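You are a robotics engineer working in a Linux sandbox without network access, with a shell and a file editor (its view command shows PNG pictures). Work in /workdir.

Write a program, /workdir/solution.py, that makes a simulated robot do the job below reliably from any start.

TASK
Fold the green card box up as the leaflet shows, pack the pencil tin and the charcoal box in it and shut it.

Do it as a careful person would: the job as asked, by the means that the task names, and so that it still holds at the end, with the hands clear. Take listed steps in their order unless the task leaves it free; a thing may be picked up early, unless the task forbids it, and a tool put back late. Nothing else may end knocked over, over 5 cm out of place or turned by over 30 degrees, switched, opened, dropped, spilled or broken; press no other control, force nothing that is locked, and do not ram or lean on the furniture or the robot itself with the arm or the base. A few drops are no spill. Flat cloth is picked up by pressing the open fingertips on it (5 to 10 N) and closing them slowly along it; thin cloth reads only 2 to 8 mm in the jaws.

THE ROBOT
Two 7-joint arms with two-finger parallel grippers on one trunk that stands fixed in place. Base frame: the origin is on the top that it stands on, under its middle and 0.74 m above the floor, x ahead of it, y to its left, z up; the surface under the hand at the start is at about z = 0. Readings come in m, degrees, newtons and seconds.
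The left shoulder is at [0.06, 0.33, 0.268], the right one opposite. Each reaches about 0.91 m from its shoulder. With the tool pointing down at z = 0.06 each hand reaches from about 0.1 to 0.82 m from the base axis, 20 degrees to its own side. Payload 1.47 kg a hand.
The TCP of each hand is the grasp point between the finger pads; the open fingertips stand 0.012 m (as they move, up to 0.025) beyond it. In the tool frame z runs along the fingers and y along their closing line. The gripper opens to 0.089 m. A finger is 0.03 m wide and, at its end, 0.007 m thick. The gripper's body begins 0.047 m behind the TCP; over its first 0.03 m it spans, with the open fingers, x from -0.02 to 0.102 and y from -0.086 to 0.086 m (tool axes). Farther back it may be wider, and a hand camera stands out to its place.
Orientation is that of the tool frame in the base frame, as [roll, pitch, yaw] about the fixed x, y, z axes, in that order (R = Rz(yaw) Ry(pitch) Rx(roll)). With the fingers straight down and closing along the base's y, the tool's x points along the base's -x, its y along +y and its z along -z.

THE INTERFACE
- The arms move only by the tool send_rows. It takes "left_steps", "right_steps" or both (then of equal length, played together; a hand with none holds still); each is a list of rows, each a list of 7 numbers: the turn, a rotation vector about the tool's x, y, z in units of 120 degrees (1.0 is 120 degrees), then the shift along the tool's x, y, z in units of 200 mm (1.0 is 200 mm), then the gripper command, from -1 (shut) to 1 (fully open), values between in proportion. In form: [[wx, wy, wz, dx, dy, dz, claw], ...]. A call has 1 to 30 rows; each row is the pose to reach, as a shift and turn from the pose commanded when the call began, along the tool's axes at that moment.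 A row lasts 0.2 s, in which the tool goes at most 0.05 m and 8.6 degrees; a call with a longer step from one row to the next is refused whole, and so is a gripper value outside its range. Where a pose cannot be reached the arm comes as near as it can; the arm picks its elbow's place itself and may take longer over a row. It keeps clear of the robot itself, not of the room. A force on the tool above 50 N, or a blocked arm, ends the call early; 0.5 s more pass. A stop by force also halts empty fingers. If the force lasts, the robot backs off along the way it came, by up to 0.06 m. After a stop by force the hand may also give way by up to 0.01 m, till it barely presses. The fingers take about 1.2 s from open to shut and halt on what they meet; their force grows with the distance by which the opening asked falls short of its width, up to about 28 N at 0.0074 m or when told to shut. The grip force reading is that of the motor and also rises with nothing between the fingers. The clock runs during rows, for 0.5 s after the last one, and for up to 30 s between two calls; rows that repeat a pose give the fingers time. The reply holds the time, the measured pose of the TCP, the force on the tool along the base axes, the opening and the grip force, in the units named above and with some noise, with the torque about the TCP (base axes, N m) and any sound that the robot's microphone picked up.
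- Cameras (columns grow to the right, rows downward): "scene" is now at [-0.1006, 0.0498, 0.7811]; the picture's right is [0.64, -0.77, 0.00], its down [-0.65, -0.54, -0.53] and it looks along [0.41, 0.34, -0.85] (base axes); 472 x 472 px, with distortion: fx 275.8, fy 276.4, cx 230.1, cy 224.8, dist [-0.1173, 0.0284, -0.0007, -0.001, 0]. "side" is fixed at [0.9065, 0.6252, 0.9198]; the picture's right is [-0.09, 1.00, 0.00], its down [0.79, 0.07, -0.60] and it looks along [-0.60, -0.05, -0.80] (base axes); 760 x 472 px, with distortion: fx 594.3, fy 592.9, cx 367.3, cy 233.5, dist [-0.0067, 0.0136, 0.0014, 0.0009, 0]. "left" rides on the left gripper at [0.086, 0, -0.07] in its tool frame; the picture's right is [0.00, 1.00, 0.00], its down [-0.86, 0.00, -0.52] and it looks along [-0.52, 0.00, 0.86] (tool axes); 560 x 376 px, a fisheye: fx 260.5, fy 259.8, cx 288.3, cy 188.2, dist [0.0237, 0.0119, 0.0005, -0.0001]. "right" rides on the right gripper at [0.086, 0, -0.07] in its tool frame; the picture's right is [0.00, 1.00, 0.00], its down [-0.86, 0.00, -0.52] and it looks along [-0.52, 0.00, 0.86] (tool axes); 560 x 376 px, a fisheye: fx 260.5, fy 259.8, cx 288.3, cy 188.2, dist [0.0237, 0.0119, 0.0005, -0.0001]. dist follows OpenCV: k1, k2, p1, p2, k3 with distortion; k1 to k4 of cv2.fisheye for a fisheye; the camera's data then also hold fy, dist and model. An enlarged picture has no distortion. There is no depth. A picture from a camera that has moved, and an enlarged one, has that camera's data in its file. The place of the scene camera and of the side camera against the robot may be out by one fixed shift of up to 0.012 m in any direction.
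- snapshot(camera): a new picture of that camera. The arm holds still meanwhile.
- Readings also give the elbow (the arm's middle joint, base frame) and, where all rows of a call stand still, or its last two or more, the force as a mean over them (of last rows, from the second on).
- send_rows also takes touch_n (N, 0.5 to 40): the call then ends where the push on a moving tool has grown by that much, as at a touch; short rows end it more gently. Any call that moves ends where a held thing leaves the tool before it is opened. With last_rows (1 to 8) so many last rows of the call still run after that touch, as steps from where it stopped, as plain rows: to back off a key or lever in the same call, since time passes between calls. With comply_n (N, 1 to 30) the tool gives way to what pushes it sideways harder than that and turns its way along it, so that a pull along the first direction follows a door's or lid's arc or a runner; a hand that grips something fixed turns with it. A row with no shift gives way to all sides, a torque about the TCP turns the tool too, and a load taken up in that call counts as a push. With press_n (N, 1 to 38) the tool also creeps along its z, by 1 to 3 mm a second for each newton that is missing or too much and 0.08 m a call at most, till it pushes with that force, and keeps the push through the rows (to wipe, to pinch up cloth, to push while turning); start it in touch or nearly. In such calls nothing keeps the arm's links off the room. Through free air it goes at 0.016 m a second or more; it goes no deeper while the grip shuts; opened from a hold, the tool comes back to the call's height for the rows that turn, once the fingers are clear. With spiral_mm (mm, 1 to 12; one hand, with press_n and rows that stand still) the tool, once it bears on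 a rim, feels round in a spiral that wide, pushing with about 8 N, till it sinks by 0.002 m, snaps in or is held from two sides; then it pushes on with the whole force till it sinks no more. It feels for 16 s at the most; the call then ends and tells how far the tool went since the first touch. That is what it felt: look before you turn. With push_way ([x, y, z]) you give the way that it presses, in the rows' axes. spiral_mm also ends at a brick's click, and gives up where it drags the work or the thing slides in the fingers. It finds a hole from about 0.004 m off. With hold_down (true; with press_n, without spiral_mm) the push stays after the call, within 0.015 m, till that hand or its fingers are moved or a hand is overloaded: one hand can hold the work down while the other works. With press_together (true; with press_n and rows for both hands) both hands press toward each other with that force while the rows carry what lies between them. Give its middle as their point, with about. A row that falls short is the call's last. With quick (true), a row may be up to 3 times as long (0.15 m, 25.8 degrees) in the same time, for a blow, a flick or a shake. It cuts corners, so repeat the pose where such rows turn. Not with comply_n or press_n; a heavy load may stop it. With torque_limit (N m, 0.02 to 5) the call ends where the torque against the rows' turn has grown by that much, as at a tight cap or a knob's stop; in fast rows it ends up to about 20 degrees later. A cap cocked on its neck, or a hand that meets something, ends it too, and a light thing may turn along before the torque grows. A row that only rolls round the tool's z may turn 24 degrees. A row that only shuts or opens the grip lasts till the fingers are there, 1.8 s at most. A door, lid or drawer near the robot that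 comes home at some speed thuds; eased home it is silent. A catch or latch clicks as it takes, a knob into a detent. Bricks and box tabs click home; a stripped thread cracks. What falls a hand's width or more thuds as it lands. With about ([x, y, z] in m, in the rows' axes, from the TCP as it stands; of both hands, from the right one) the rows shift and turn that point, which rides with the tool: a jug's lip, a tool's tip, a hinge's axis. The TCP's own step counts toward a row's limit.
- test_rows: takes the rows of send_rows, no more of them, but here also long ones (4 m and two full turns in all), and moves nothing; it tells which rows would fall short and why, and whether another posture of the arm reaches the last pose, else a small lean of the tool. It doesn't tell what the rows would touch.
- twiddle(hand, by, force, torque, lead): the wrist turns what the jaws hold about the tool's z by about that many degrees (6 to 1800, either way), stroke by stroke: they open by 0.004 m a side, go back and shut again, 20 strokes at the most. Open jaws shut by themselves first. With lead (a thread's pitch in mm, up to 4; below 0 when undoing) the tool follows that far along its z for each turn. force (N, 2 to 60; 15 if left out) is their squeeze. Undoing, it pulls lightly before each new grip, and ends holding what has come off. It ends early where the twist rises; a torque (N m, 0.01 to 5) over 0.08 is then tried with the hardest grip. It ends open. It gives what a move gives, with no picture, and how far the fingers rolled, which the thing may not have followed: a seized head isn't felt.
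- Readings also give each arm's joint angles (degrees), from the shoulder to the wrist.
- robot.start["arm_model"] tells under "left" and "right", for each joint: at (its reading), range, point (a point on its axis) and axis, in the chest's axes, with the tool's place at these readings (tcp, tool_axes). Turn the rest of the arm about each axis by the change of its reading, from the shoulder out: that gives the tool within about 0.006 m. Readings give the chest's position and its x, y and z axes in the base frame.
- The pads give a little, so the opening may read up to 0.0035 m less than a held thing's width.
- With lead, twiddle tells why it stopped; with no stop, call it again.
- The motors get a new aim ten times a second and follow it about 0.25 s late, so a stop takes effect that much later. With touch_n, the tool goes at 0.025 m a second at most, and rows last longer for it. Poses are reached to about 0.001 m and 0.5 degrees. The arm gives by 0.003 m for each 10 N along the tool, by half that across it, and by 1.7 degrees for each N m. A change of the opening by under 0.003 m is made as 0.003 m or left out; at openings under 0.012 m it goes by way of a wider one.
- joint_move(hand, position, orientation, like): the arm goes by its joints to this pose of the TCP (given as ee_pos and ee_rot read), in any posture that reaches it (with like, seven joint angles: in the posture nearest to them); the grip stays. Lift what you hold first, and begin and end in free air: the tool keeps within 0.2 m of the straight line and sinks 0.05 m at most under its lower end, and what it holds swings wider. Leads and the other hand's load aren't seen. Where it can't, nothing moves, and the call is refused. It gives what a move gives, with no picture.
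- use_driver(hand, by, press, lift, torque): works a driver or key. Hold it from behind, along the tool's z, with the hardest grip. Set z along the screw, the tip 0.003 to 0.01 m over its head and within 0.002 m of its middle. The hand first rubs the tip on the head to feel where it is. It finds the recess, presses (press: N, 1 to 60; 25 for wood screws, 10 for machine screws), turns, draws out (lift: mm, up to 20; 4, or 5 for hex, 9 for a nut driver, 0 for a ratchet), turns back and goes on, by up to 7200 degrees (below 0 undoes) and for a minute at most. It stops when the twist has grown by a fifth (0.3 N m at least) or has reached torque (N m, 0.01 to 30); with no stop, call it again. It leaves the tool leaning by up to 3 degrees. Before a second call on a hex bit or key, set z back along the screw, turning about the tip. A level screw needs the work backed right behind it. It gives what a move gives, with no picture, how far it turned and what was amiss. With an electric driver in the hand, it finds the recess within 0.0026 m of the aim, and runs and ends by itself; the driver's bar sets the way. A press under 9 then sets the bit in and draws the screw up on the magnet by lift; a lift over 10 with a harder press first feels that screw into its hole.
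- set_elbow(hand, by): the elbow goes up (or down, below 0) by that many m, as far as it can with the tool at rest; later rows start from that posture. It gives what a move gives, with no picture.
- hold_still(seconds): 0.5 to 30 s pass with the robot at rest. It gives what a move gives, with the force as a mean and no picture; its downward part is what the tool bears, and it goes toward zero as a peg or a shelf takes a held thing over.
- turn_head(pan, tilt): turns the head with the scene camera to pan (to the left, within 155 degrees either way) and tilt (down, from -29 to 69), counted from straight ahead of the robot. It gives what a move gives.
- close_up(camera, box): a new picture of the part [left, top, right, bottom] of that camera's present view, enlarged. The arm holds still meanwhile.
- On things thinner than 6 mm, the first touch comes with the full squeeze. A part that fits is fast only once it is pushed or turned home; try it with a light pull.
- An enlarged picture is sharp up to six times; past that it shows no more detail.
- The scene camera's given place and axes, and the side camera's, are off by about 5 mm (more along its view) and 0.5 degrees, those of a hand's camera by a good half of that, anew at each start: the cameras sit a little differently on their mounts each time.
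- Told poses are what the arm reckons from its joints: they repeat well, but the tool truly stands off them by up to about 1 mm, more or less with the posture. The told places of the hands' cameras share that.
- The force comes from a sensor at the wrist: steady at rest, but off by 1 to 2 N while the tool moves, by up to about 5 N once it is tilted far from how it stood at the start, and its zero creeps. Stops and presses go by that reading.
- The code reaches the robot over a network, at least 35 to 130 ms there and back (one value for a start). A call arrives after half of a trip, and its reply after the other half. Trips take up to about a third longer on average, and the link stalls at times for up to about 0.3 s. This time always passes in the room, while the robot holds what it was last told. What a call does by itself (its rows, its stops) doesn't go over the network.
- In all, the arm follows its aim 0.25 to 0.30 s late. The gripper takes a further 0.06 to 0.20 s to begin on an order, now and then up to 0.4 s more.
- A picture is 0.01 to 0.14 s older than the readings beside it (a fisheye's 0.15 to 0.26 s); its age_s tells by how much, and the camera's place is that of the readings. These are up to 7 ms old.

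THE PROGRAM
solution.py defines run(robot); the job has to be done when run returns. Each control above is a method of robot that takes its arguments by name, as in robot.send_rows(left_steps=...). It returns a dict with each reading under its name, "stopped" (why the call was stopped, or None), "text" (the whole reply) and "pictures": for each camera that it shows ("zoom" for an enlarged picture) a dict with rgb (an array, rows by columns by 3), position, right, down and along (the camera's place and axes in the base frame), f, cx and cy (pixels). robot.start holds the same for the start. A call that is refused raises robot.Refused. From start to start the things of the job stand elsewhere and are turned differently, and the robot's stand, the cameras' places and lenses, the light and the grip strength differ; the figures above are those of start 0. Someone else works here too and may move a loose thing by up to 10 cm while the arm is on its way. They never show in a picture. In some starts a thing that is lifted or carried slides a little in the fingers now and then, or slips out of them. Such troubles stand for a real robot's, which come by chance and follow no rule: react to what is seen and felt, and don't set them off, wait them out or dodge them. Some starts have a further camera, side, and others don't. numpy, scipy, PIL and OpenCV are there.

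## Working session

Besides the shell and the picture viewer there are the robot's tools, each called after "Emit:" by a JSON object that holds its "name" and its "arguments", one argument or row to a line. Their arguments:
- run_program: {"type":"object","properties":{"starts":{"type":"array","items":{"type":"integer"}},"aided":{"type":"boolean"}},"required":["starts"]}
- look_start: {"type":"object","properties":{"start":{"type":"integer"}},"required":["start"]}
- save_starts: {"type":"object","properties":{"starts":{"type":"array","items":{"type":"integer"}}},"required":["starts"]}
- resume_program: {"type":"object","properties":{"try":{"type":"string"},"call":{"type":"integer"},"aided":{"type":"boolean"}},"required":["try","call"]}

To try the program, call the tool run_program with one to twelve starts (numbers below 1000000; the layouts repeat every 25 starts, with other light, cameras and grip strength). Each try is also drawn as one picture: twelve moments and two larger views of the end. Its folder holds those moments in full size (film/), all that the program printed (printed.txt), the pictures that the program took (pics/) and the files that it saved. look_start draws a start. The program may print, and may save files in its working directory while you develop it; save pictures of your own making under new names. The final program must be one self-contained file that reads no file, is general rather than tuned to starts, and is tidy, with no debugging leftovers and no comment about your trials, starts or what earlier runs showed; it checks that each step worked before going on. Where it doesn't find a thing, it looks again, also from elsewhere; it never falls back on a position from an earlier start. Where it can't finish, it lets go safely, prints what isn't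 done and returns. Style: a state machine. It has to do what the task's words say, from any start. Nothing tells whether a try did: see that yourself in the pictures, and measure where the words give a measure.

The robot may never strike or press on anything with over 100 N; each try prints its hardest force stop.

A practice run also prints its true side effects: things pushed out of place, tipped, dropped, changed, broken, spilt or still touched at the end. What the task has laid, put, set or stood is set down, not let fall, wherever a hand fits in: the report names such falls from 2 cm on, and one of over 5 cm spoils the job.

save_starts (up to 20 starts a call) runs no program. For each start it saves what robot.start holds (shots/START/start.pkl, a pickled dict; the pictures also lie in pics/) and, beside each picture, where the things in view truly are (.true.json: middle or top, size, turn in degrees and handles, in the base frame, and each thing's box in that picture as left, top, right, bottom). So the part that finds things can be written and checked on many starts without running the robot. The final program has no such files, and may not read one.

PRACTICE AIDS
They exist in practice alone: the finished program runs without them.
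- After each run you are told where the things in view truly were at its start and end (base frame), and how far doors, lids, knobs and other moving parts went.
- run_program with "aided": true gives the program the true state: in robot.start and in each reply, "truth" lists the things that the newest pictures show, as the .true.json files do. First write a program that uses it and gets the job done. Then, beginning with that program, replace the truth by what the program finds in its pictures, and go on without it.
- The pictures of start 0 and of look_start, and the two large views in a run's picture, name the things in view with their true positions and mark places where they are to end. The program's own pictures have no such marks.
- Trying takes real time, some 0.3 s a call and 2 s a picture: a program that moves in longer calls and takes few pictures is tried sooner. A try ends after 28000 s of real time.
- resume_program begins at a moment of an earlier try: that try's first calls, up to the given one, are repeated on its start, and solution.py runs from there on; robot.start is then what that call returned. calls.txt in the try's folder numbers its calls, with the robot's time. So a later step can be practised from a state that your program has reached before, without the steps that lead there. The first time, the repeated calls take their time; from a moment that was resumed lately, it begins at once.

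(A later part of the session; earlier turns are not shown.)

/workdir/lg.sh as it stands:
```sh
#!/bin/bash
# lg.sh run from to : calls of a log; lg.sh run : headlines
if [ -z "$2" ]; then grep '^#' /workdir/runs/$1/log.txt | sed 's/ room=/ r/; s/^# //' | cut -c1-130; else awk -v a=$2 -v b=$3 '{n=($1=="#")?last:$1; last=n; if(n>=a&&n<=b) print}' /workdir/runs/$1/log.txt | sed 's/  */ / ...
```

Emit:
{"name": "run_program", "arguments": {
  "starts": [126,131,138,143,119,120,121,122,124,128],
  "aided": true
}}

```text
start 126: the program ran to its end; ended at 2891 s after 1463 calls; force stops 0; side effects: none; picture: runs/077_start126/film.png
truly, at the start (base frame, m): green card box middle [0.122, -0.154, 0.002], turned -173.0 degrees; pencil tin middle [0.03, 0.144, 0.009], turned -52.0 degrees; green card box inside top [0.122, -0.156, 0.003], turned -173.0 degrees; charcoal box middle [0.04, -0.566, 0.009], turned 146.0 degrees; green card box leaflet middle [0.414, -0.231, 0.133], turned -85.0 degrees; green card box left side middle [0.232, -0.141, 0.002], turned to 0.0 degrees (shut 90.0, open 0.0); green card box left front ear middle [0.22, -0.035, 0.002], turned to -0.0 degrees (shut 90.0, open 0.0); green card box left back ear middle [0.245, -0.246, 0.002], turned to 0.0 degrees (shut 90.0, open 0.0); green card box lid flap middle [0.158, -0.456, 0.002], turned to 0.0 degrees (shut 90.0, open 0.0); green card box front wall middle [0.109, -0.049, 0.002], turned to -0.0 degrees (shut 90.0, open 0.0); green card box wall top middle [0.106, -0.021, 0.002], turned to -0.0 degrees (shut 90.0, open 0.0); green card box inner wall middle [0.103, 0.006, 0.002], turned to 0.0 degrees (shut 90.0, open 0.0); green card box left lid wing middle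 [0.247, -0.352, 0.002], turned to 0.0 degrees (shut 90.0, open 0.0); green card box right lid wing middle [0.046, -0.375, 0.002], turned to 0.0 degrees (shut 90.0, open 0.0); green card box back wall middle [0.134, -0.26, 0.002], turned to -0.0 degrees (shut 90.0, open 0.0); green card box lid middle [0.146, -0.36, 0.002], turned to 0.0 degrees (shut 90.0, open 0.0)
truly, at the end (base frame, m): green card box middle [0.371, 0.197, 0.002], turned 132.0 degrees; pencil tin middle [0.39, 0.209, 0.012], turned -48.0 degrees; charcoal box middle [0.341, 0.168, 0.012], turned 132.0 degrees; green card box wall top middle [0.429, 0.249, 0.051], turned to 84.8 degrees (shut 90.0, open 0.0); green card box lid middle [0.366, 0.192, 0.047], turned to 94.3 degrees (shut 90.0, open 0.0); green card box front wall middle [0.432, 0.251, 0.026], turned to 89.4 degrees (shut 90.0, open 0.0); green card box inner wall middle [0.426, 0.246, 0.027], turned to 94.4 degrees (shut 90.0, open 0.0); green card box lid flap middle [0.423, 0.244, 0.024], turned to 85.5 degrees (shut 90.0, open 0.0); green card box left front ear middle [0.467, 0.206, 0.026], turned to 89.6 degrees (shut 90.0, open 0.0); green card box back wall middle [0.309, 0.142, 0.026], turned to 88.1 degrees (shut 90.0, open 0.0); green card box left back ear middle [0.353, 0.101, 0.026], turned to 92.1 degrees (shut 90.0, open 0.0); green card box right back ear middle [0.273, 0.188, 0.026], turned to 89.5 degrees (shut 90.0, open 0.0); green card box left lid wing middle [0.422, 0.133, 0.028], turned to 91.3 degrees (shut 90.0, open 0.0); green card box left side middle [0.428, 0.132, 0.026], turned to 89.9 degrees (shut 90.0, open 0.0); green card box right lid wing middle [0.313, 0.255, 0.028], turned to 90.4 degrees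 (shut 90.0, open 0.0); green card box right side middle [0.313, 0.261, 0.026], turned to 89.6 degrees (shut 90.0, open 0.0)
truly, parts that move: green card box left side turns from 90 (shut) to 0 (open) degrees: 0 at the start, 0 to 154.1 on the way, 89.9 at the end; green card box left front ear turns from 90 (shut) to 0 (open) degrees: -0 at the start, -56.5 to 157.3 on the way, 89.6 at the end; green card box left back ear turns from 90 (shut) to 0 (open) degrees: 0 at the start, -56.5 to 158.9 on the way, 92.1 at the end; green card box lid flap turns from 90 (shut) to 0 (open) degrees: 0 at the start, 0 to 112.4 on the way, 85.5 at the end; green card box front wall turns from 90 (shut) to 0 (open) degrees: -0 at the start, -0.1 to 90.7 on the way, 89.4 at the end; green card box wall top turns from 90 (shut) to 0 (open) degrees: -0 at the start, -0 to 97.3 on the way, 84.8 at the end; green card box inner wall turns from 90 (shut) to 0 (open) degrees: 0 at the start, 0 to 108.3 on the way, 94.4 at the end; green card box left lid wing turns from 90 (shut) to 0 (open) degrees: 0 at the start, 0 to 154 on the way, 91.3 at the end
# TROUBLE at 573 in shift_box: the left arm finds no clear way
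# TROUBLE at 934 in crease: the left arm finds no clear way
# TROUBLE at 996 in crease: the left arm finds no clear way
# END missing [] t=2891 calls=1463 wall=3999 cpu=1054 leaflet (0,0,0.0)

start 131: the simulator could not run this start; take another

start 138: the program ran to its end; ended at 988 s after 532 calls; force stops 0; side effects: none; picture: runs/077_start138/film.png
truly, at the start (base frame, m): green card box middle [0.289, 0.44, 0.002], turned 147.0 degrees; pencil tin middle [0.483, 0.658, 0.009], turned -178.0 degrees; green card box inside top [0.288, 0.439, 0.003], turned 147.0 degrees; charcoal box middle [0.049, 0.122, 0.009], turned -61.0 degrees; green card box leaflet middle [0.382, 0.127, 0.133], turned -140.0 degrees; green card box right front ear middle [0.254, 0.591, 0.002], turned to -0.0 degrees (shut 90.0, open 0.0); green card box left lid wing middle [0.261, 0.209, 0.002], turned to 0.0 degrees (shut 90.0, open 0.0); green card box right side middle [0.196, 0.5, 0.002], turned to 0.0 degrees (shut 90.0, open 0.0); green card box left back ear middle [0.326, 0.292, 0.002], turned to 0.0 degrees (shut 90.0, open 0.0); green card box right back ear middle [0.139, 0.411, 0.002], turned to 0.0 degrees (shut 90.0, open 0.0); green card box wall top middle [0.362, 0.553, 0.002], turned to -0.0 degrees (shut 90.0, open 0.0); green card box front wall middle [0.347, 0.53, 0.002], turned to -0.0 degrees (shut 90.0, open 0.0); green card box inner wall middle [0.376, 0.577, 0.002], turned to 0.0 degrees (shut 90.0, open 0.0)
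truly, at the end (base frame, m): green card box middle [0.347, 0.512, 0.002], turned 152.0 degrees; pencil tin middle [0.699, 0.42, 0.009], turned 154.0 degrees; green card box inside top [0.346, 0.511, 0.003], turned 152.0 degrees; charcoal box middle [0.049, 0.122, 0.009], turned -61.0 degrees; green card box wall top middle [0.384, 0.582, 0.051], turned to 82.6 degrees (shut 90.0, open 0.0); green card box inner wall middle [0.382, 0.578, 0.027], turned to 96.5 degrees (shut 90.0, open 0.0); green card box lid flap middle [0.255, 0.339, 0.18], turned to 58.0 degrees (shut 90.0, open 0.0); green card box front wall middle [0.385, 0.585, 0.026], turned to 89.5 degrees (shut 90.0, open 0.0); green card box left front ear middle [0.435, 0.555, 0.027], turned to 89.6 degrees (shut 90.0, open 0.0); green card box right front ear middle [0.333, 0.608, 0.026], turned to 89.6 degrees (shut 90.0, open 0.0); green card box lid middle [0.272, 0.37, 0.098], turned to 11.3 degrees (shut 90.0, open 0.0); green card box left side middle [0.424, 0.472, 0.026], turned to 88.9 degrees (shut 90.0, open 0.0); green card box right side middle [0.271, 0.553, 0.026], turned to 89.9 degrees (shut 90.0, open 0.0); green card box left lid wing middle [0.35, 0.344, 0.112], turned to 92.0 degrees (shut 90.0, open 0.0); green card box right lid wing middle [0.206, 0.421, 0.112], turned to 91.4 degrees (shut 90.0, open 0.0); green card box left back ear middle [0.363, 0.415, 0.027], turned to 90.4 degrees (shut 90.0, open 0.0)
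truly, parts that move: green card box right front ear turns from 90 (shut) to 0 (open) degrees: -0 at the start, -51 to 157.6 on the way, 89.6 at the end; green card box left lid wing turns from 90 (shut) to 0 (open) degrees: 0 at the start, 0 to 155.2 on the way, 92 at the end; green card box right side turns from 90 (shut) to 0 (open) degrees: 0 at the start, 0 to 152.5 on the way, 89.9 at the end; green card box left back ear turns from 90 (shut) to 0 (open) degrees: 0 at the start, -24.5 to 155.9 on the way, 90.4 at the end; green card box right back ear turns from 90 (shut) to 0 (open) degrees: 0 at the start, -51 to 158.2 on the way, 91.5 at the end; green card box wall top turns from 90 (shut) to 0 (open) degrees: -0 at the start, -0 to 97.6 on the way, 82.6 at the end; green card box front wall turns from 90 (shut) to 0 (open) degrees: -0 at the start, -0.1 to 90.7 on the way, 89.5 at the end; green card box inner wall turns from 90 (shut) to 0 (open) degrees: 0 at the start, 0 to 109.1 on the way, 96.5 at the end
# TROUBLE at 518 in pack: found no way to move the pencil tin
# TROUBLE at 524 in pack: found no way to move the pencil tin
# TROUBLE at 530 in pack: found no way to move the pencil tin
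# END missing ['pencil tin', 'charcoal box', 'lid'] t=988 calls=532 wall=1811 cpu=250 leaflet (0,0,0.0)

start 143: the program ran to its end; ended at 1227 s after 692 calls; force stops 0; side effects: kit box on the floor; picture: runs/077_start143/film.png
truly, at the start (base frame, m): green card box middle [0.289, 0.377, 0.002], turned 104.0 degrees; pencil tin middle [0.525, 0.588, 0.009], turned -128.0 degrees; green card box inside top [0.288, 0.376, 0.003], turned 104.0 degrees; charcoal box middle [0.101, 0.093, 0.009], turned -55.0 degrees; green card box leaflet middle [0.55, 0.147, 0.133], turned -151.0 degrees; green card box left side middle [0.316, 0.269, 0.002], turned to 0.0 degrees (shut 90.0, open 0.0); green card box left back ear middle [0.213, 0.244, 0.002], turned to 0.0 degrees (shut 90.0, open 0.0); green card box right side middle [0.263, 0.485, 0.002], turned to 0.0 degrees (shut 90.0, open 0.0); green card box left front ear middle [0.42, 0.294, 0.002], turned to -0.0 degrees (shut 90.0, open 0.0); green card box right back ear middle [0.16, 0.459, 0.002], turned to 0.0 degrees (shut 90.0, open 0.0); green card box left lid wing middle [0.109, 0.229, 0.002], turned to 0.0 degrees (shut 90.0, open 0.0); green card box right front ear middle [0.368, 0.51, 0.002], turned to -0.0 degrees (shut 90.0, open 0.0); green card box back wall middle [0.186, 0.351, 0.002], turned to -0.0 degrees (shut 90.0, open 0.0); green card box right lid wing middle [0.061, 0.425, 0.002], turned to 0.0 degrees (shut 90.0, open 0.0); green card box lid middle [0.088, 0.328, 0.002], turned to 0.0 degrees (shut 90.0, open 0.0); green card box front wall middle [0.393, 0.402, 0.002], turned to -0.0 degrees (shut 90.0, open 0.0)
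truly, at the end (base frame, m): green card box middle [0.322, 0.645, -0.738], turned 56.0 degrees; pencil tin middle [0.287, 0.598, 0.009], turned -131.0 degrees; charcoal box middle [0.101, 0.093, 0.009], turned -55.0 degrees; green card box leaflet middle [0.551, 0.147, 0.133], turned -151.0 degrees
truly, parts that move: green card box left side turns from 90 (shut) to 0 (open) degrees: 0 at the start, 0 to 148.1 on the way, 88.9 at the end; green card box left back ear turns from 90 (shut) to 0 (open) degrees: 0 at the start, -33.3 to 155.8 on the way, 89.6 at the end; green card box right side turns from 90 (shut) to 0 (open) degrees: 0 at the start, 0 to 152.7 on the way, 90.5 at the end; green card box left front ear turns from 90 (shut) to 0 (open) degrees: -0 at the start, -33.4 to 157.3 on the way, 89.6 at the end; green card box right back ear turns from 90 (shut) to 0 (open) degrees: 0 at the start, -51.6 to 156.6 on the way, 90 at the end; green card box left lid wing turns from 90 (shut) to 0 (open) degrees: 0 at the start, 0 to 156.2 on the way, 92.6 at the end; green card box right front ear turns from 90 (shut) to 0 (open) degrees: -0 at the start, -51.6 to 160.4 on the way, 89.6 at the end; green card box back wall turns from 90 (shut) to 0 (open) degrees: -0 at the start, -2 to 90.5 on the way, 35.9 at the end
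/workdir/dev.py:54: RuntimeWarning: Mean of empty slice.
  print(f"  {N[0]} trk {''.join((s.hand or 's')[0] for s in shots)} {st(fit.state)} n={fit.found.sum()} f={fit.found.mean():.2f} sd={fit.spreads[:2].max()*1000:.1f},{fit.spreads[2]:.2f}",*[f"{ab(w)}={fit.state[CREASE[w]]:.0f}~{fit.spreads[CREASE[w]]:.1f}{tuple(map(int,fit.count(w)))}" for w in (sol.sets_of(worked)[0][:2] if worked else [])],f"{time.process_time()-t:.0f}s")
  ret = ret.dtype.type(ret / rcount)
# TROUBLE at 657 in recover: the box is not to be seen
# TROUBLE at 673 in recover: the box is not to be seen
# TROUBLE at 690 in recover: the box is not to be seen
# END missing ['pencil tin', 'charcoal box', 'lid'] t=1227 calls=692 wall=2092 cpu=181 leaflet (1,0,0.0)

start 119: the program ran to its end; ended at 1149 s after 626 calls; force stops 0; side effects: none; picture: runs/077_start119/film.png
truly, at the start (base frame, m): green card box middle [0.321, 0.373, 0.002], turned 150.0 degrees; pencil tin middle [0.555, 0.575, 0.009], turned 26.0 degrees; green card box inside top [0.32, 0.372, 0.003], turned 150.0 degrees; charcoal box middle [0.034, 0.102, 0.009], turned -26.0 degrees; green card box left lid wing middle [0.303, 0.141, 0.002], turned to 0.0 degrees (shut 90.0, open 0.0); green card box front wall middle [0.374, 0.466, 0.002], turned to -0.0 degrees (shut 90.0, open 0.0); green card box leaflet middle [0.581, 0.198, 0.133], turned -154.0 degrees; green card box wall top middle [0.388, 0.49, 0.002], turned to -0.0 degrees (shut 90.0, open 0.0); green card box left front ear middle [0.471, 0.411, 0.002], turned to -0.0 degrees (shut 90.0, open 0.0); green card box left back ear middle [0.364, 0.226, 0.002], turned to 0.0 degrees (shut 90.0, open 0.0); green card box inner wall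 middle [0.401, 0.514, 0.002], turned to 0.0 degrees (shut 90.0, open 0.0); green card box left side middle [0.417, 0.318, 0.002], turned to 0.0 degrees (shut 90.0, open 0.0); green card box right front ear middle [0.278, 0.522, 0.002], turned to -0.0 degrees (shut 90.0, open 0.0); green card box right side middle [0.224, 0.429, 0.002], turned to 0.0 degrees (shut 90.0, open 0.0); green card box lid middle [0.218, 0.194, 0.002], turned to 0.0 degrees (shut 90.0, open 0.0); green card box lid flap middle [0.17, 0.11, 0.002], turned to 0.0 degrees (shut 90.0, open 0.0)
truly, at the end (base frame, m): green card box middle [0.404, 0.475, 0.002], turned 145.0 degrees; pencil tin middle [0.42, 0.492, 0.012], turned 144.0 degrees; green card box inside top [0.403, 0.474, 0.003], turned 145.0 degrees; charcoal box middle [0.383, 0.439, 0.012], turned -36.0 degrees; green card box wall top middle [0.449, 0.539, 0.051], turned to 84.3 degrees (shut 90.0, open 0.0); green card box lid middle [0.4, 0.469, 0.047], turned to 94.6 degrees (shut 90.0, open 0.0); green card box front wall middle [0.451, 0.542, 0.026], turned to 89.4 degrees (shut 90.0, open 0.0); green card box inner wall middle [0.447, 0.536, 0.027], turned to 94.8 degrees (shut 90.0, open 0.0); green card box lid flap middle [0.444, 0.533, 0.024], turned to 85.1 degrees (shut 90.0, open 0.0); green card box left front ear middle [0.496, 0.506, 0.026], turned to 89.6 degrees (shut 90.0, open 0.0); green card box right front ear middle [0.402, 0.572, 0.026], turned to 89.6 degrees (shut 90.0, open 0.0); green card box back wall middle [0.356, 0.407, 0.026], turned to 87.8 degrees (shut 90.0, open 0.0); green card box right back ear middle [0.311, 0.445, 0.026], turned to 91.1 degrees (shut 90.0, open 0.0); green card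 box left back ear middle [0.407, 0.377, 0.026], turned to 90.2 degrees (shut 90.0, open 0.0); green card box right lid wing middle [0.334, 0.518, 0.028], turned to 92.0 degrees (shut 90.0, open 0.0); green card box left lid wing middle [0.468, 0.425, 0.028], turned to 92.2 degrees (shut 90.0, open 0.0)
truly, parts that move: green card box left lid wing turns from 90 (shut) to 0 (open) degrees: 0 at the start, 0 to 155.3 on the way, 92.2 at the end; green card box front wall turns from 90 (shut) to 0 (open) degrees: -0 at the start, -0 to 90.6 on the way, 89.4 at the end; green card box wall top turns from 90 (shut) to 0 (open) degrees: -0 at the start, -0 to 97.8 on the way, 84.3 at the end; green card box left front ear turns from 90 (shut) to 0 (open) degrees: -0 at the start, -35.1 to 157.8 on the way, 89.6 at the end; green card box left back ear turns from 90 (shut) to 0 (open) degrees: 0 at the start, -35 to 158.5 on the way, 90.2 at the end; green card box inner wall turns from 90 (shut) to 0 (open) degrees: 0 at the start, 0 to 108.7 on the way, 94.8 at the end; green card box left side turns from 90 (shut) to 0 (open) degrees: 0 at the start, 0 to 148.4 on the way, 89.7 at the end; green card box right front ear turns from 90 (shut) to 0 (open) degrees: -0 at the start, -34.1 to 155.9 on the way, 89.6 at the end
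# TROUBLE at 83 in clear: the fingers don't hold the pencil tin
# TROUBLE at 92 in clear: the pencil tin has been moved
# TROUBLE at 596 in check: the lid stands at 85 degrees
# END missing [] t=1149 calls=626 wall=1855 cpu=148 leaflet (0,0,0.0)

start 120: the program ran to its end; ended at 1092 s after 647 calls; force stops 0; side effects: none; picture: runs/077_start120/film.png
truly, at the start (base frame, m): green card box middle [0.344, 0.386, 0.002], turned 105.0 degrees; pencil tin middle [0.614, 0.641, 0.009], turned 149.0 degrees; green card box inside top [0.342, 0.385, 0.003], turned 105.0 degrees; charcoal box middle [0.151, 0.165, 0.009], turned 166.0 degrees; green card box right front ear middle [0.418, 0.521, 0.002], turned to -0.0 degrees (shut 90.0, open 0.0); green card box front wall middle [0.446, 0.414, 0.002], turned to -0.0 degrees (shut 90.0, open 0.0); green card box wall top middle [0.473, 0.421, 0.002], turned to -0.0 degrees (shut 90.0, open 0.0); green card box inner wall middle [0.5, 0.428, 0.002], turned to 0.0 degrees (shut 90.0, open 0.0); green card box right side middle [0.314, 0.493, 0.002], turned to 0.0 degrees (shut 90.0, open 0.0); green card box left front ear middle [0.477, 0.307, 0.002], turned to -0.0 degrees (shut 90.0, open 0.0); green card box right back ear middle [0.213, 0.465, 0.002], turned to 0.0 degrees (shut 90.0, open 0.0); green card box left side middle [0.373, 0.279, 0.002], turned to 0.0 degrees (shut 90.0, open 0.0); green card box back wall middle [0.241, 0.358, 0.002], turned to -0.0 degrees (shut 90.0, open 0.0); green card box leaflet middle [0.665, 0.273, 0.133], turned -144.0 degrees; green card box left back ear middle [0.271, 0.251, 0.002], turned to 0.0 degrees (shut 90.0, open 0.0); green card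 box left lid wing middle [0.167, 0.233, 0.002], turned to 0.0 degrees (shut 90.0, open 0.0)
truly, at the end (base frame, m): green card box middle [0.469, 0.463, 0.002], turned 140.0 degrees; pencil tin middle [0.486, 0.48, 0.012], turned 140.0 degrees; green card box inside top [0.468, 0.462, 0.003], turned 140.0 degrees; charcoal box middle [0.446, 0.432, 0.012], turned 139.0 degrees; green card box wall top middle [0.52, 0.523, 0.051], turned to 82.3 degrees (shut 90.0, open 0.0); green card box inner wall middle [0.518, 0.52, 0.027], turned to 96.8 degrees (shut 90.0, open 0.0); green card box front wall middle [0.522, 0.525, 0.026], turned to 89.5 degrees (shut 90.0, open 0.0); green card box lid flap middle [0.515, 0.517, 0.024], turned to 85.8 degrees (shut 90.0, open 0.0); green card box left front ear middle [0.564, 0.486, 0.026], turned to 89.6 degrees (shut 90.0, open 0.0); green card box right front ear middle [0.476, 0.56, 0.026], turned to 89.6 degrees (shut 90.0, open 0.0); green card box lid middle [0.465, 0.458, 0.047], turned to 94.1 degrees (shut 90.0, open 0.0); green card box left lid wing middle [0.528, 0.408, 0.028], turned to 93.4 degrees (shut 90.0, open 0.0); green card box left side middle [0.535, 0.407, 0.026], turned to 89.6 degrees (shut 90.0, open 0.0); green card box right lid wing middle [0.404, 0.513, 0.028], turned to 91.1 degrees (shut 90.0, open 0.0); green card box right side middle [0.403, 0.519, 0.026], turned to 89.7 degrees (shut 90.0, open 0.0); green card box back wall middle [0.416, 0.4, 0.026], turned to 88.4 degrees (shut 90.0, open 0.0)
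truly, parts that move: green card box right front ear turns from 90 (shut) to 0 (open) degrees: -0 at the start, -28.5 to 158.1 on the way, 89.6 at the end; green card box front wall turns from 90 (shut) to 0 (open) degrees: -0 at the start, -0.1 to 90.6 on the way, 89.5 at the end; green card box wall top turns from 90 (shut) to 0 (open) degrees: -0 at the start, -0 to 96.9 on the way, 82.3 at the end; green card box inner wall turns from 90 (shut) to 0 (open) degrees: 0 at the start, 0 to 108.7 on the way, 96.8 at the end; green card box right side turns from 90 (shut) to 0 (open) degrees: 0 at the start, 0 to 146.9 on the way, 89.7 at the end; green card box left front ear turns from 90 (shut) to 0 (open) degrees: -0 at the start, -27.9 to 157.3 on the way, 89.6 at the end; green card box right back ear turns from 90 (shut) to 0 (open) degrees: 0 at the start, -28.4 to 158.2 on the way, 91.5 at the end; green card box left side turns from 90 (shut) to 0 (open) degrees: 0 at the start, 0 to 146.7 on the way, 89.6 at the end
# TROUBLE at 629 in shift_box: the fingers came down on the wall
# TROUBLE at 637 in shift_box: the fingers came down on the wall
# TROUBLE at 645 in shift_box: the fingers came down on the wall
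# END missing ['lid'] t=1092 calls=647 wall=1961 cpu=142 leaflet (0,0,0.0)

start 121: the program ran to its end; ended at 966 s after 554 calls; force stops 1, the hardest at 50 N; side effects: none; picture: runs/077_start121/film.png
truly, at the start (base frame, m): green card box middle [0.308, 0.415, 0.002], turned 108.0 degrees; pencil tin middle [0.556, 0.553, 0.009], turned 174.0 degrees; green card box inside top [0.307, 0.415, 0.003], turned 108.0 degrees; charcoal box middle [0.033, 0.152, 0.009], turned 71.0 degrees; green card box leaflet middle [0.565, 0.157, 0.133], turned -132.0 degrees; green card box right front ear middle [0.377, 0.554, 0.002], turned to -0.0 degrees (shut 90.0, open 0.0); green card box front wall middle [0.41, 0.448, 0.002], turned to -0.0 degrees (shut 90.0, open 0.0); green card box wall top middle [0.436, 0.456, 0.002], turned to -0.0 degrees (shut 90.0, open 0.0); green card box right side middle [0.275, 0.521, 0.002], turned to 0.0 degrees (shut 90.0, open 0.0); green card box inner wall middle [0.462, 0.464, 0.002], turned to 0.0 degrees (shut 90.0, open 0.0); green card box left side middle [0.342, 0.309, 0.002], turned to 0.0 degrees (shut 90.0, open 0.0); green card box left front ear middle [0.444, 0.342, 0.002], turned to -0.0 degrees (shut 90.0, open 0.0); green card box right back ear middle [0.174, 0.489, 0.002], turned to 0.0 degrees (shut 90.0, open 0.0); green card box back wall middle [0.207, 0.383, 0.002], turned to -0.0 degrees (shut 90.0, open 0.0); green card box left back ear middle [0.241, 0.278, 0.002], turned to 0.0 degrees (shut 90.0, open 0.0)
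truly, at the end (base frame, m): green card box middle [0.507, 0.424, 0.002], turned 137.0 degrees; pencil tin middle [0.525, 0.441, 0.012], turned -43.0 degrees; green card box inside top [0.506, 0.423, 0.003], turned 137.0 degrees; charcoal box middle [0.48, 0.394, 0.012], turned 136.0 degrees; green card box wall top middle [0.561, 0.482, 0.051], turned to 82.2 degrees (shut 90.0, open 0.0); green card box lid middle [0.502, 0.419, 0.047], turned to 94.7 degrees (shut 90.0, open 0.0); green card box front wall middle [0.563, 0.484, 0.026], turned to 89.5 degrees (shut 90.0, open 0.0); green card box inner wall middle [0.558, 0.479, 0.027], turned to 96.9 degrees (shut 90.0, open 0.0); green card box lid flap middle [0.555, 0.476, 0.024], turned to 85.1 degrees (shut 90.0, open 0.0); green card box right front ear middle [0.519, 0.521, 0.026], turned to 89.6 degrees (shut 90.0, open 0.0); green card box left front ear middle [0.602, 0.442, 0.026], turned to 89.6 degrees (shut 90.0, open 0.0); green card box back wall middle [0.45, 0.364, 0.026], turned to 87.7 degrees (shut 90.0, open 0.0); green card box left back ear middle [0.496, 0.327, 0.026], turned to 90.4 degrees (shut 90.0, open 0.0); green card box right back ear middle [0.411, 0.408, 0.026], turned to 90.7 degrees (shut 90.0, open 0.0); green card box left lid wing middle [0.563, 0.366, 0.028], turned to 93.3 degrees (shut 90.0, open 0.0); green card box right lid wing middle [0.445, 0.477, 0.028], turned to 91.4 degrees (shut 90.0, open 0.0)
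truly, parts that move: green card box right front ear turns from 90 (shut) to 0 (open) degrees: -0 at the start, -43.4 to 158.2 on the way, 89.6 at the end; green card box front wall turns from 90 (shut) to 0 (open) degrees: -0 at the start, -0.1 to 90.6 on the way, 89.5 at the end; green card box wall top turns from 90 (shut) to 0 (open) degrees: -0 at the start, -0.1 to 97.6 on the way, 82.2 at the end; green card box right side turns from 90 (shut) to 0 (open) degrees: 0 at the start, 0 to 150.5 on the way, 89.7 at the end; green card box inner wall turns from 90 (shut) to 0 (open) degrees: 0 at the start, -0.1 to 109.6 on the way, 96.9 at the end; green card box left side turns from 90 (shut) to 0 (open) degrees: 0 at the start, 0 to 153.1 on the way, 90.1 at the end; green card box left front ear turns from 90 (shut) to 0 (open) degrees: -0 at the start, -52.4 to 157.2 on the way, 89.6 at the end; green card box right back ear turns from 90 (shut) to 0 (open) degrees: 0 at the start, -43.4 to 157.8 on the way, 90.7 at the end
# TROUBLE at 37 in crease: the left arm was stopped: stopped in row 3 (left hand): the force on the tool passed its limi
# END missing [] t=966 calls=554 wall=1593 cpu=121 leaflet (0,0,0.0)

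start 122: the program ran to its end; ended at 604 s after 365 calls; force stops 0; side effects: none; picture: runs/077_start122/film.png
truly, at the start (base frame, m): green card box middle [0.412, 0.491, 0.002], turned 136.0 degrees; pencil tin middle [0.615, 0.704, 0.009], turned 160.0 degrees; green card box inside top [0.411, 0.49, 0.003], turned 136.0 degrees; charcoal box middle [0.159, 0.185, 0.009], turned 87.0 degrees; green card box left side middle [0.493, 0.414, 0.002], turned to 0.0 degrees (shut 90.0, open 0.0); green card box front wall middle [0.486, 0.568, 0.002], turned to -0.0 degrees (shut 90.0, open 0.0); green card box back wall middle [0.339, 0.415, 0.002], turned to -0.0 degrees (shut 90.0, open 0.0); green card box left back ear middle [0.419, 0.338, 0.002], turned to 0.0 degrees (shut 90.0, open 0.0); green card box left front ear middle [0.567, 0.492, 0.002], turned to -0.0 degrees (shut 90.0, open 0.0); green card box wall top middle [0.505, 0.588, 0.002], turned to -0.0 degrees (shut 90.0, open 0.0); green card box right side middle [0.332, 0.568, 0.002], turned to 0.0 degrees (shut 90.0, open 0.0); green card box leaflet middle [0.654, 0.32, 0.133], turned -132.0 degrees; green card box inner wall middle [0.524, 0.608, 0.002], turned to -0.0 degrees (shut 90.0, open 0.0); green card box right back ear middle [0.259, 0.492, 0.002], turned to 0.0 degrees (shut 90.0, open 0.0); green card box right front ear middle [0.407, 0.646, 0.002], turned to -0.0 degrees (shut 90.0, open 0.0); green card box lid middle [0.269, 0.342, 0.002], turned to 0.0 degrees (shut 90.0, open 0.0)
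truly, at the end (base frame, m): green card box middle [0.345, 0.502, 0.002], turned 167.0 degrees; pencil tin middle [0.615, 0.704, 0.009], turned 160.0 degrees; green card box inside top [0.345, 0.5, 0.003], turned 167.0 degrees; charcoal box middle [0.159, 0.185, 0.009], turned 87.0 degrees; green card box inner wall middle [0.364, 0.588, 0.059], turned to 35.6 degrees (shut 90.0, open 0.0); green card box wall top middle [0.369, 0.61, 0.043], turned to 60.5 degrees (shut 90.0, open 0.0); green card box front wall middle [0.366, 0.596, 0.021], turned to 51.9 degrees (shut 90.0, open 0.0); green card box right front ear middle [0.305, 0.592, 0.027], turned to 88.2 degrees (shut 90.0, open 0.0); green card box left front ear middle [0.419, 0.566, 0.027], turned to 88.0 degrees (shut 90.0, open 0.0); green card box right back ear middle [0.269, 0.439, 0.027], turned to 91.6 degrees (shut 90.0, open 0.0); green card box left back ear middle [0.387, 0.413, 0.027], turned to 91.6 degrees (shut 90.0, open 0.0); green card box back wall middle [0.322, 0.398, 0.002], turned to 0.1 degrees (shut 90.0, open 0.0); green card box right side middle [0.259, 0.521, 0.026], turned to 87.6 degrees (shut 90.0, open 0.0); green card box left side middle [0.43, 0.483, 0.026], turned to 87.2 degrees (shut 90.0, open 0.0); green card box lid middle [0.299, 0.3, 0.002], turned to -0.1 degrees (shut 90.0, open 0.0); green card box right lid wing middle [0.2, 0.319, 0.002], turned to 0.1 degrees (shut 90.0, open 0.0)
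truly, parts that move: green card box left side turns from 90 (shut) to 0 (open) degrees: 0 at the start, 0 to 145.8 on the way, 87.2 at the end; green card box front wall turns from 90 (shut) to 0 (open) degrees: -0 at the start, -0.1 to 90.6 on the way, 51.9 at the end; green card box back wall turns from 90 (shut) to 0 (open) degrees: -0 at the start, -0.3 to 0.4 on the way, 0.1 at the end; green card box left back ear turns from 90 (shut) to 0 (open) degrees: 0 at the start, -26.9 to 158 on the way, 91.6 at the end; green card box left front ear turns from 90 (shut) to 0 (open) degrees: -0 at the start, -26.9 to 155.4 on the way, 88 at the end; green card box wall top turns from 90 (shut) to 0 (open) degrees: -0 at the start, -0 to 104.9 on the way, 60.5 at the end; green card box right side turns from 90 (shut) to 0 (open) degrees: 0 at the start, 0 to 146.6 on the way, 87.6 at the end; green card box inner wall turns from 90 (shut) to 0 (open) degrees: -0 at the start, -0 to 64 on the way, 35.6 at the end
# TROUBLE at 300 in crease: the inner wall doesn't come home
# TROUBLE at 329 in crease: the inner wall doesn't come home
# TROUBLE at 361 in crease: the inner wall doesn't come home
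# END missing ['front wall', 'right wing', 'left wing', 'flap', 'back wall', 'pencil tin', 'charcoal box', 'lid'] t=604

start 124: the program ran to its end; ended at 1238 s after 691 calls; force stops 0; side effects: none; picture: runs/077_start124/film.png
truly, at the start (base frame, m): green card box middle [0.373, 0.474, 0.002], turned 111.0 degrees; pencil tin middle [0.598, 0.605, 0.009], turned 126.0 degrees; green card box inside top [0.372, 0.473, 0.003], turned 111.0 degrees; charcoal box middle [0.089, 0.09, 0.009], turned 162.0 degrees; green card box leaflet middle [0.433, 0.169, 0.133], turned -142.0 degrees; green card box right side middle [0.333, 0.577, 0.002], turned to 0.0 degrees (shut 90.0, open 0.0); green card box right front ear middle [0.433, 0.616, 0.002], turned to -0.0 degrees (shut 90.0, open 0.0); green card box front wall middle [0.472, 0.512, 0.002], turned to -0.0 degrees (shut 90.0, open 0.0); green card box right back ear middle [0.234, 0.539, 0.002], turned to 0.0 degrees (shut 90.0, open 0.0); green card box wall top middle [0.498, 0.522, 0.002], turned to -0.0 degrees (shut 90.0, open 0.0); green card box back wall middle [0.274, 0.435, 0.002], turned to -0.0 degrees (shut 90.0, open 0.0); green card box inner wall middle [0.524, 0.532, 0.002], turned to 0.0 degrees (shut 90.0, open 0.0); green card box left side middle [0.413, 0.37, 0.002], turned to 0.0 degrees (shut 90.0, open 0.0); green card box left front ear middle [0.514, 0.409, 0.002], turned to -0.0 degrees (shut 90.0, open 0.0); green card box left back ear middle [0.315, 0.332, 0.002], turned to 0.0 degrees (shut 90.0, open 0.0); green card box right lid wing middle [0.14, 0.491, 0.002], turned to 0.0 degrees (shut 90.0, open 0.0)
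truly, at the end (base frame, m): green card box middle [0.349, 0.496, 0.002], turned 153.0 degrees; pencil tin middle [0.364, 0.516, 0.012], turned 151.0 degrees; green card box inside top [0.349, 0.495, 0.003], turned 153.0 degrees; charcoal box middle [0.328, 0.463, 0.012], turned 154.0 degrees; green card box wall top middle [0.385, 0.566, 0.051], turned to 83.2 degrees (shut 90.0, open 0.0); green card box lid middle [0.346, 0.49, 0.047], turned to 94.3 degrees (shut 90.0, open 0.0); green card box front wall middle [0.387, 0.569, 0.026], turned to 89.5 degrees (shut 90.0, open 0.0); green card box inner wall middle [0.384, 0.563, 0.027], turned to 95.9 degrees (shut 90.0, open 0.0); green card box lid flap middle [0.382, 0.559, 0.024], turned to 85.6 degrees (shut 90.0, open 0.0); green card box right front ear middle [0.334, 0.592, 0.026], turned to 89.6 degrees (shut 90.0, open 0.0); green card box left front ear middle [0.436, 0.54, 0.026], turned to 89.6 degrees (shut 90.0, open 0.0); green card box back wall middle [0.312, 0.423, 0.026], turned to 88.0 degrees (shut 90.0, open 0.0); green card box left back ear middle [0.366, 0.4, 0.026], turned to 89.6 degrees (shut 90.0, open 0.0); green card box right back ear middle [0.261, 0.454, 0.026], turned to 90.2 degrees (shut 90.0, open 0.0); green card box left lid wing middle [0.419, 0.455, 0.028], turned to 92.7 degrees (shut 90.0, open 0.0); green card box left side middle [0.426, 0.457, 0.026], turned to 89.6 degrees (shut 90.0, open 0.0)
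truly, parts that move: green card box right side turns from 90 (shut) to 0 (open) degrees: 0 at the start, 0 to 147.7 on the way, 89.6 at the end; green card box right front ear turns from 90 (shut) to 0 (open) degrees: -0 at the start, -32 to 159.1 on the way, 89.6 at the end; green card box front wall turns from 90 (shut) to 0 (open) degrees: -0 at the start, -0 to 90.6 on the way, 89.5 at the end; green card box right back ear turns from 90 (shut) to 0 (open) degrees: 0 at the start, -31.9 to 160.2 on the way, 90.2 at the end; green card box wall top turns from 90 (shut) to 0 (open) degrees: -0 at the start, -0 to 97.5 on the way, 83.2 at the end; green card box back wall turns from 90 (shut) to 0 (open) degrees: -0 at the start, -1.9 to 90.6 on the way, 88 at the end; green card box inner wall turns from 90 (shut) to 0 (open) degrees: 0 at the start, 0 to 108.9 on the way, 95.9 at the end; green card box left side turns from 90 (shut) to 0 (open) degrees: 0 at the start, 0 to 148.7 on the way, 89.6 at the end
# END missing [] t=1238 calls=691 wall=2006 cpu=181 leaflet (29,21,1.0)

start 128: the program ran to its end; ended at 1211 s after 696 calls; force stops 0; side effects: none; picture: runs/077_start128/film.png
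truly, at the start (base frame, m): green card box middle [0.305, 0.459, 0.002], turned 123.0 degrees; pencil tin middle [0.495, 0.636, 0.009], turned 159.0 degrees; green card box inside top [0.303, 0.458, 0.003], turned 123.0 degrees; charcoal box middle [0.084, 0.095, 0.009], turned 55.0 degrees; green card box leaflet middle [0.487, 0.208, 0.133], turned -144.0 degrees; green card box right side middle [0.245, 0.552, 0.002], turned to 0.0 degrees (shut 90.0, open 0.0); green card box right back ear middle [0.156, 0.495, 0.002], turned to 0.0 degrees (shut 90.0, open 0.0)
truly, at the end (base frame, m): green card box middle [0.324, 0.511, 0.002], turned 156.0 degrees; pencil tin middle [0.337, 0.53, 0.012], turned 155.0 degrees; green card box inside top [0.323, 0.509, 0.003], turned 156.0 degrees; charcoal box middle [0.306, 0.474, 0.012], turned -24.0 degrees; green card box wall top middle [0.356, 0.583, 0.051], turned to 82.5 degrees (shut 90.0, open 0.0); green card box lid middle [0.321, 0.505, 0.047], turned to 94.6 degrees (shut 90.0, open 0.0); green card box front wall middle [0.357, 0.586, 0.026], turned to 89.5 degrees (shut 90.0, open 0.0); green card box inner wall middle [0.354, 0.579, 0.027], turned to 96.6 degrees (shut 90.0, open 0.0); green card box lid flap middle [0.352, 0.575, 0.024], turned to 85.2 degrees (shut 90.0, open 0.0); green card box left front ear middle [0.408, 0.559, 0.026], turned to 89.6 degrees (shut 90.0, open 0.0); green card box right front ear middle [0.304, 0.606, 0.026], turned to 89.6 degrees (shut 90.0, open 0.0); green card box back wall middle [0.29, 0.436, 0.026], turned to 87.7 degrees (shut 90.0, open 0.0); green card box left back ear middle [0.346, 0.416, 0.026], turned to 90.6 degrees (shut 90.0, open 0.0); green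 card box right back ear middle [0.238, 0.464, 0.026], turned to 90.8 degrees (shut 90.0, open 0.0); green card box left lid wing middle [0.396, 0.473, 0.029], turned to 90.9 degrees (shut 90.0, open 0.0); green card box right lid wing middle [0.248, 0.54, 0.028], turned to 92.3 degrees (shut 90.0, open 0.0)
truly, parts that move: green card box right side turns from 90 (shut) to 0 (open) degrees: 0 at the start, 0 to 152.5 on the way, 90.3 at the end; green card box right back ear turns from 90 (shut) to 0 (open) degrees: 0 at the start, -51 to 157.1 on the way, 90.8 at the end; green card box right front ear turns from 90 (shut) to 0 (open) degrees: -0 at the start, -51 to 157.8 on the way, 89.6 at the end; green card box front wall turns from 90 (shut) to 0 (open) degrees: -0 at the start, -0 to 90.6 on the way, 89.5 at the end; green card box wall top turns from 90 (shut) to 0 (open) degrees: -0 at the start, -0.1 to 97.8 on the way, 82.5 at the end; green card box inner wall turns from 90 (shut) to 0 (open) degrees: 0 at the start, 0 to 109.7 on the way, 96.6 at the end; green card box back wall turns from 90 (shut) to 0 (open) degrees: -0 at the start, -2.6 to 90.6 on the way, 87.7 at the end; green card box left side turns from 90 (shut) to 0 (open) degrees: 0 at the start, 0 to 144.3 on the way, 89.7 at the end
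# END missing [] t=1211 calls=696 wall=1931 cpu=165 leaflet (27,24,-3.0)
```

```bash
cd /workdir; ./lg.sh 077_start143 | tail -22; 
```

```text
307 t=501 crease  [front wall] v0 by left r17 at (401,486,140.2)
OK front wall 90 true 90
342 t=573 crease  [left wing] v0 by left r17 at (400,485,140.3)
OK left wing 93 true 93
421 t=701 shift_box  [right wing] v0 by left r24 at (391,492,141.9) -> (531,492,139.7)
445 t=747 crease  [right wing] v0 by left r24 at (530,490,139.4)
OK right wing 93 true 93
LEAFLET 490 moved (-1,0,-0.0) err (-3,6,-0.8) updated
496 t=827 crease  [flap] v0 by right r15 at (535,487,138.8)
OK flap 58 true 58
539 t=898 crease  [back wall] v0 by right r17 at (540,493,138.4)
OK back wall 43 true 90
573 t=965 pack  [pencil tin] v0 by left r24 at (540,490,138.4)
588 t=1026 pack  [pencil tin] v0 by left r24 at (540,490,138.4)
TROUBLE at 596 in pack: the pencil tin has been moved
TROUBLE at 612 in recover: the box is not to be seen
TROUBLE at 626 in recover: the box is not to be seen
TROUBLE at 641 in recover: the box is not to be seen
TROUBLE at 657 in recover: the box is not to be seen
TROUBLE at 673 in recover: the box is not to be seen
TROUBLE at 690 in recover: the box is not to be seen
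END missing ['pencil tin', 'charcoal box', 'lid'] t=1227 calls=692 wall=2092 cpu=181 leaflet (1,0,0.0)
```

View /workdir/runs/077_start143/film.png

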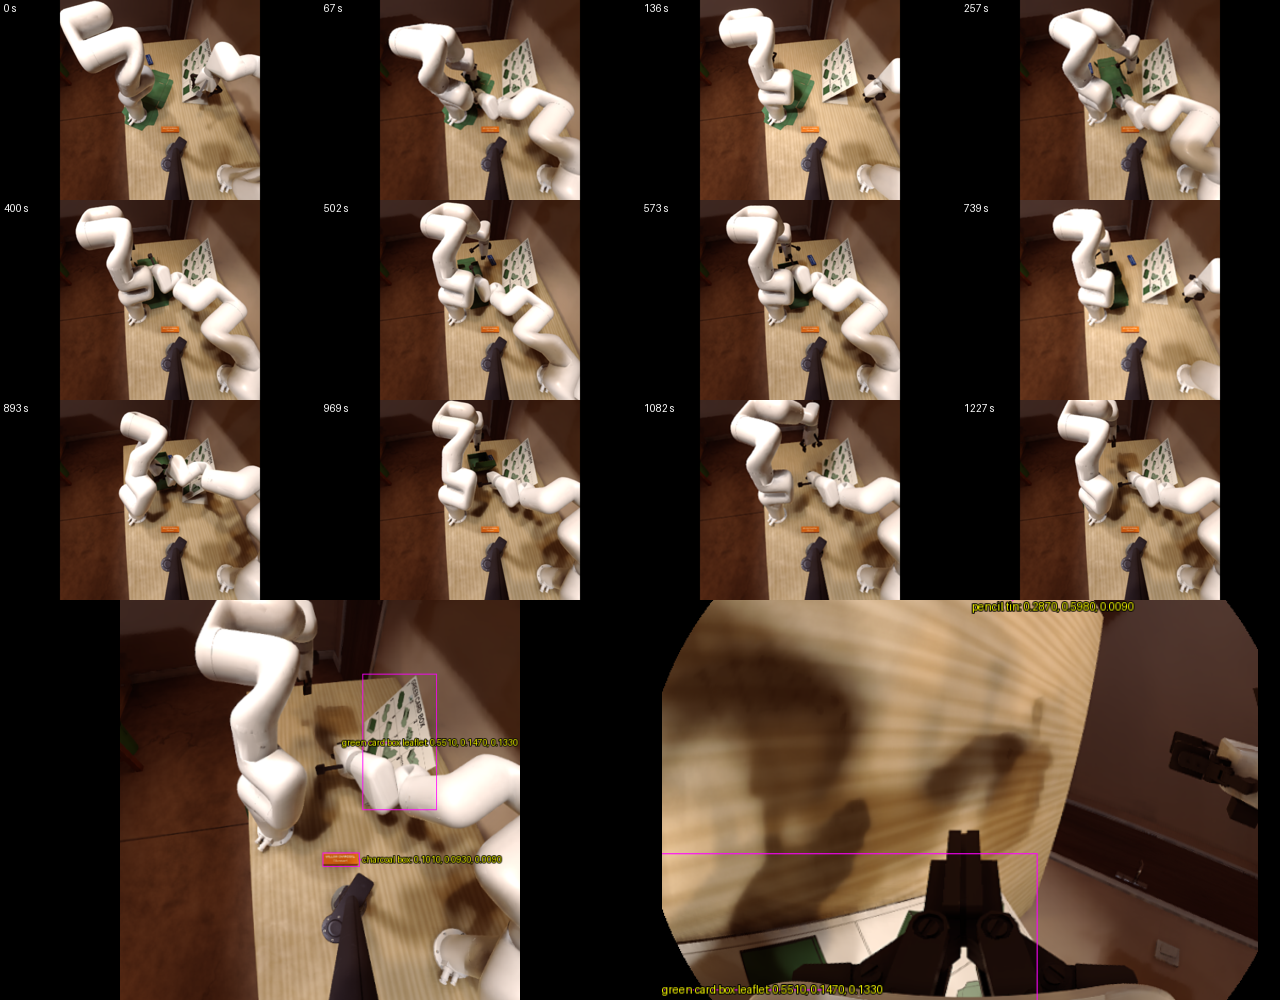

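```bash
cd /workdir && ./lg.sh 077_start143 562 600 170; ls runs/077_start143/pics | tail -40 | tr '\n' ' '
```

```text
 562 t=937 back_wall:1798 r tip=[1.1 360.1 14.5] F=[-0.3 -0.6 0.5] w=0.0 O=[0 1 1] 
 563 t=938 back_wall:1800 r tip=[1.3 268.3 14.8] F=[-0.1 0. 0.4] w=0.0 O=[0 0 1] F=64
 564 t=940 back_wall:1801 l tip=[0.4 -79.9 30.] F=[-0.2 -0.2 0.8] w=9.6 L=8
 565 t=947 back_wall:1804 r tip=[1.4 142.7 51.9] F=[-0.2 -0.3 0.] w=0.0 O=[0 0 0] BW=43 L=25
 566 t=949 back_wall:1804 r tip=[0.8 85.7 40.2] F=[0.3 2. 0.8] w=0.0 O=[-1 -2 1] BW=90 L=14
 567 t=958 hold back_wall:1805 r tip=[1.1 85.8 40.2] F=[-0.1 1.8 0.2] w=0.0 O=[0 -2 1] 
 568 t=961 back_wall:1806 r tip=[0.7 260.6 119.7] F=[-0.3 -0.8 0.2] w=0.0 O=[0 1 1] F=57 L=13
 569 t=963 leave_wall<back_wall:1859 l tip=[-0.1 -79.5 30.2] F=[-0.2 0.5 0.8] w=34.4 IW=96
 570 t=965 leave_wall<back_wall:1860 l tip=[-0.4 -79.5 96.] F=[-0.1 0.6 0.7] w=34.4 
 571 t=965 snap look_at_box<check:1498 
 572 t=965 snap look_at_box<check:1498 
 572 trk lr (540,490,138.4) n=235 f=0.69 sd=0.4,0.14 BW=43~0.8(36, 1) L=15~1.1(41, 7) 2s
 572 ERR (-2,2,-0.1) BW-48 c(2,-5,4.6)
# OK back wall 43 true 90
 573 t=965 snap watch_leaflet<choose:1465 
# 573 t=965 pack [pencil tin] v0 by left room=24 at (540,490,138.4)
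 574 t=965 snap park<pack:2145 
 575 t=973 go<travel:923 l tip=[-121.7 -29.7 106.] F=[-0. 0.6 0.5] w=80.0 BW=44
 576 t=973 snap pick<park:1948 
 576 item p (638,419,51.8) ERR (0,-1,-0.2) z=9 tilt=0
 577 t=974 pick<park:1956 l tip=[-119.5 -30.6 71.3] F=[0.1 0.8 0.5] w=67.7 
 578 t=978 pick<park:1957 l tip=[-119.3 -30.7 11.5] F=[0.1 1.1 0.5] w=67.7 
 579 t=999 pick<park:1959 l tip=[-119.3 -32. 8.3] F=[0.2 0.7 0.5] w=46.7 BW=42
 580 t=1000 pick<park:1963 l tip=[-119. -32. 47.3] F=[0.2 0.7 -1.1] w=46.7 
 581 t=1002 go<travel:923 l tip=[-90.1 -22.4 75.8] F=[0.1 1.1 -0.7] w=46.7 
 582 t=1006 go<travel:923 l tip=[96.3 -1.2 93.5] F=[0.1 0.8 -0.9] w=46.7 
 583 t=1008 go<travel:923 l tip=[268.6 70.3 48.1] F=[0.2 0.7 -0.9] w=46.7 
 584 t=1012 set_down<put:1971 l tip=[267.5 70.1 8.7] F=[-1.4 1.6 2.1] w=46.7 
 585 t=1023 set_down<put:1977 l tip=[268.5 70.3 10.] F=[0.3 0.8 0.7] w=56.0 
 586 t=1024 set_down<put:1978 l tip=[269. 70.6 69.7] F=[0.5 0.9 0.1] w=56.0 BW=40
 587 t=1026 set_down<put:1979 l tip=[268.9 72.1 75.4] F=[0.3 1. 0.] w=80.0 BW=38 RBE=90
 588 t=1026 snap watch_leaflet<choose:1465 
# 588 t=1026 pack [pencil tin] v0 by left room=24 at (540,490,138.4)
 589 t=1028 go<travel:923 l tip=[266.7 90.2 102.1] F=[0.1 0.8 0.2] w=80.0 LBE=90
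 590 t=1028 snap pick<pack:1948 
 590 item p none
 590 item p none
 591 t=1032 go<travel:923 l tip=[276.6 57.1 95.3] F=[0.3 0.8 0.2] w=80.0 BW=36 L=10
 592 t=1033 set_ go<travel:923 
 593 t=1033 snap view<find_item:1421 
 593 item p none
 594 t=1037 go<travel:923 l tip=[261.4 69.1 92.2] F=[-0.2 0.7 0.3] w=80.0 
 595 t=1040 go<travel:923 l tip=[252.3 78.1 89.4] F=[-0. 0.6 0.6] w=80.0 !!heard thud
 596 t=1040 snap view<find_item:1421 
 596 item p (286,597,48.9) ERR (1,-1,-0.1) z=9 tilt=0
# TROUBLE at 596 in pack: the pencil tin has been moved
 597 t=1041 let_go<recover:2193 l tip=[251.7 78.3 105.1] F=[-0.2 0.7 0.5] w=80.0 
 598 t=1042 let_go<recover:2193 r tip=[1.4 259.2 119.5] F=[-0.3 -0.9 0.2] w=0.0 
 599 t=1042 snap look_at_box<recover:1498 
 600 t=1042 snap look_at_box<recover:1498 
 600 trk lr (713,315,161.6) n=0 f=0.00 sd=15.0,4.50 1s
684_left.json 684_left.png 687_left.json 687_left.png 690_left.json 690_left.png 691_right.json 691_right.png 695_left.json 695_left.png 697_left.json 697_left.png 701_left.json 701_left.png 704_left.json 704_left.png 707_left.json 707_left.png 708_right.json 708_right.png 710_left.json 710_left.png 714_left.json 714_left.png 716_left.json 716_left.png 720_left.json 720_left.png 723_left.json 723_left.png 724_right.json 724_right.png 727_left.json 727_left.png 731_left.json 731_left.png 735_left.json 735_left.png 738_left.json 738_left.png 
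```

```bash
cd /workdir && cat mont.py | head -30; grep -n "snapshot" runs/077_start143/calls.txt | awk -F'[: ]+' '$1>=570 && $1<=600' | head -20; ls runs/077_start143/pics/*.png | sed 's/.*\///' | awk -F_ '$1>600 && $1<650' | tr '\n' ' '
```

```text
import sys
from PIL import Image, ImageDraw
def mont(files,out,cols,w=None,labels=None):
    ims=[Image.open(f).convert('RGB') if isinstance(f,str) else f for f in files]
    if w: ims=[im.resize((w,int(im.height*w/im.width)),Image.LANCZOS) for im in ims]
    W=max(i.width for i in ims);H=max(i.height for i in ims)
    rows=(len(ims)+cols-1)//cols
    M=Image.new('RGB',(W*cols,H*rows))
    d=ImageDraw.Draw(M)
    for k,im in enumerate(ims):
        M.paste(im,((k%cols)*W,(k//cols)*H))
        l=labels[k] if labels else (files[k][-28:] if isinstance(files[k],str) else '')
        d.text(((k%cols)*W+3,(k//cols)*H+3),l,fill=(255,255,0))
    M.save(out)
if __name__=='__main__':
    mont(sys.argv[4:],sys.argv[1],int(sys.argv[2]),int(sys.argv[3]) or None)
571:571 964.9 s snapshot
572:572 965.0 s snapshot
573:573 966.9 s snapshot
574:574 969.3 s snapshot
576:576 973.2 s snapshot
588:588 1026.6 s snapshot
590:590 1028.1 s snapshot
593:593 1033.0 s snapshot
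596:596 1040.3 s snapshot
599:599 1042.2 s snapshot
600:600 1042.4 s snapshot
601_left.png 602_right.png 615_left.png 616_right.png 617_scene.png 618_scene.png 620_left.png 633_scene.png 635_left.png 638_left.png 641_left.png 644_left.png 645_right.png 649_left.png 
```

```bash
cd /workdir && P=runs/077_start143/pics; python mont.py /tmp/a.png 3 420 $P/618_scene.png $P/620_left.png $P/633_scene.png $P/635_left.png $P/638_left.png $P/641_left.png
```

```text
(no output)
```

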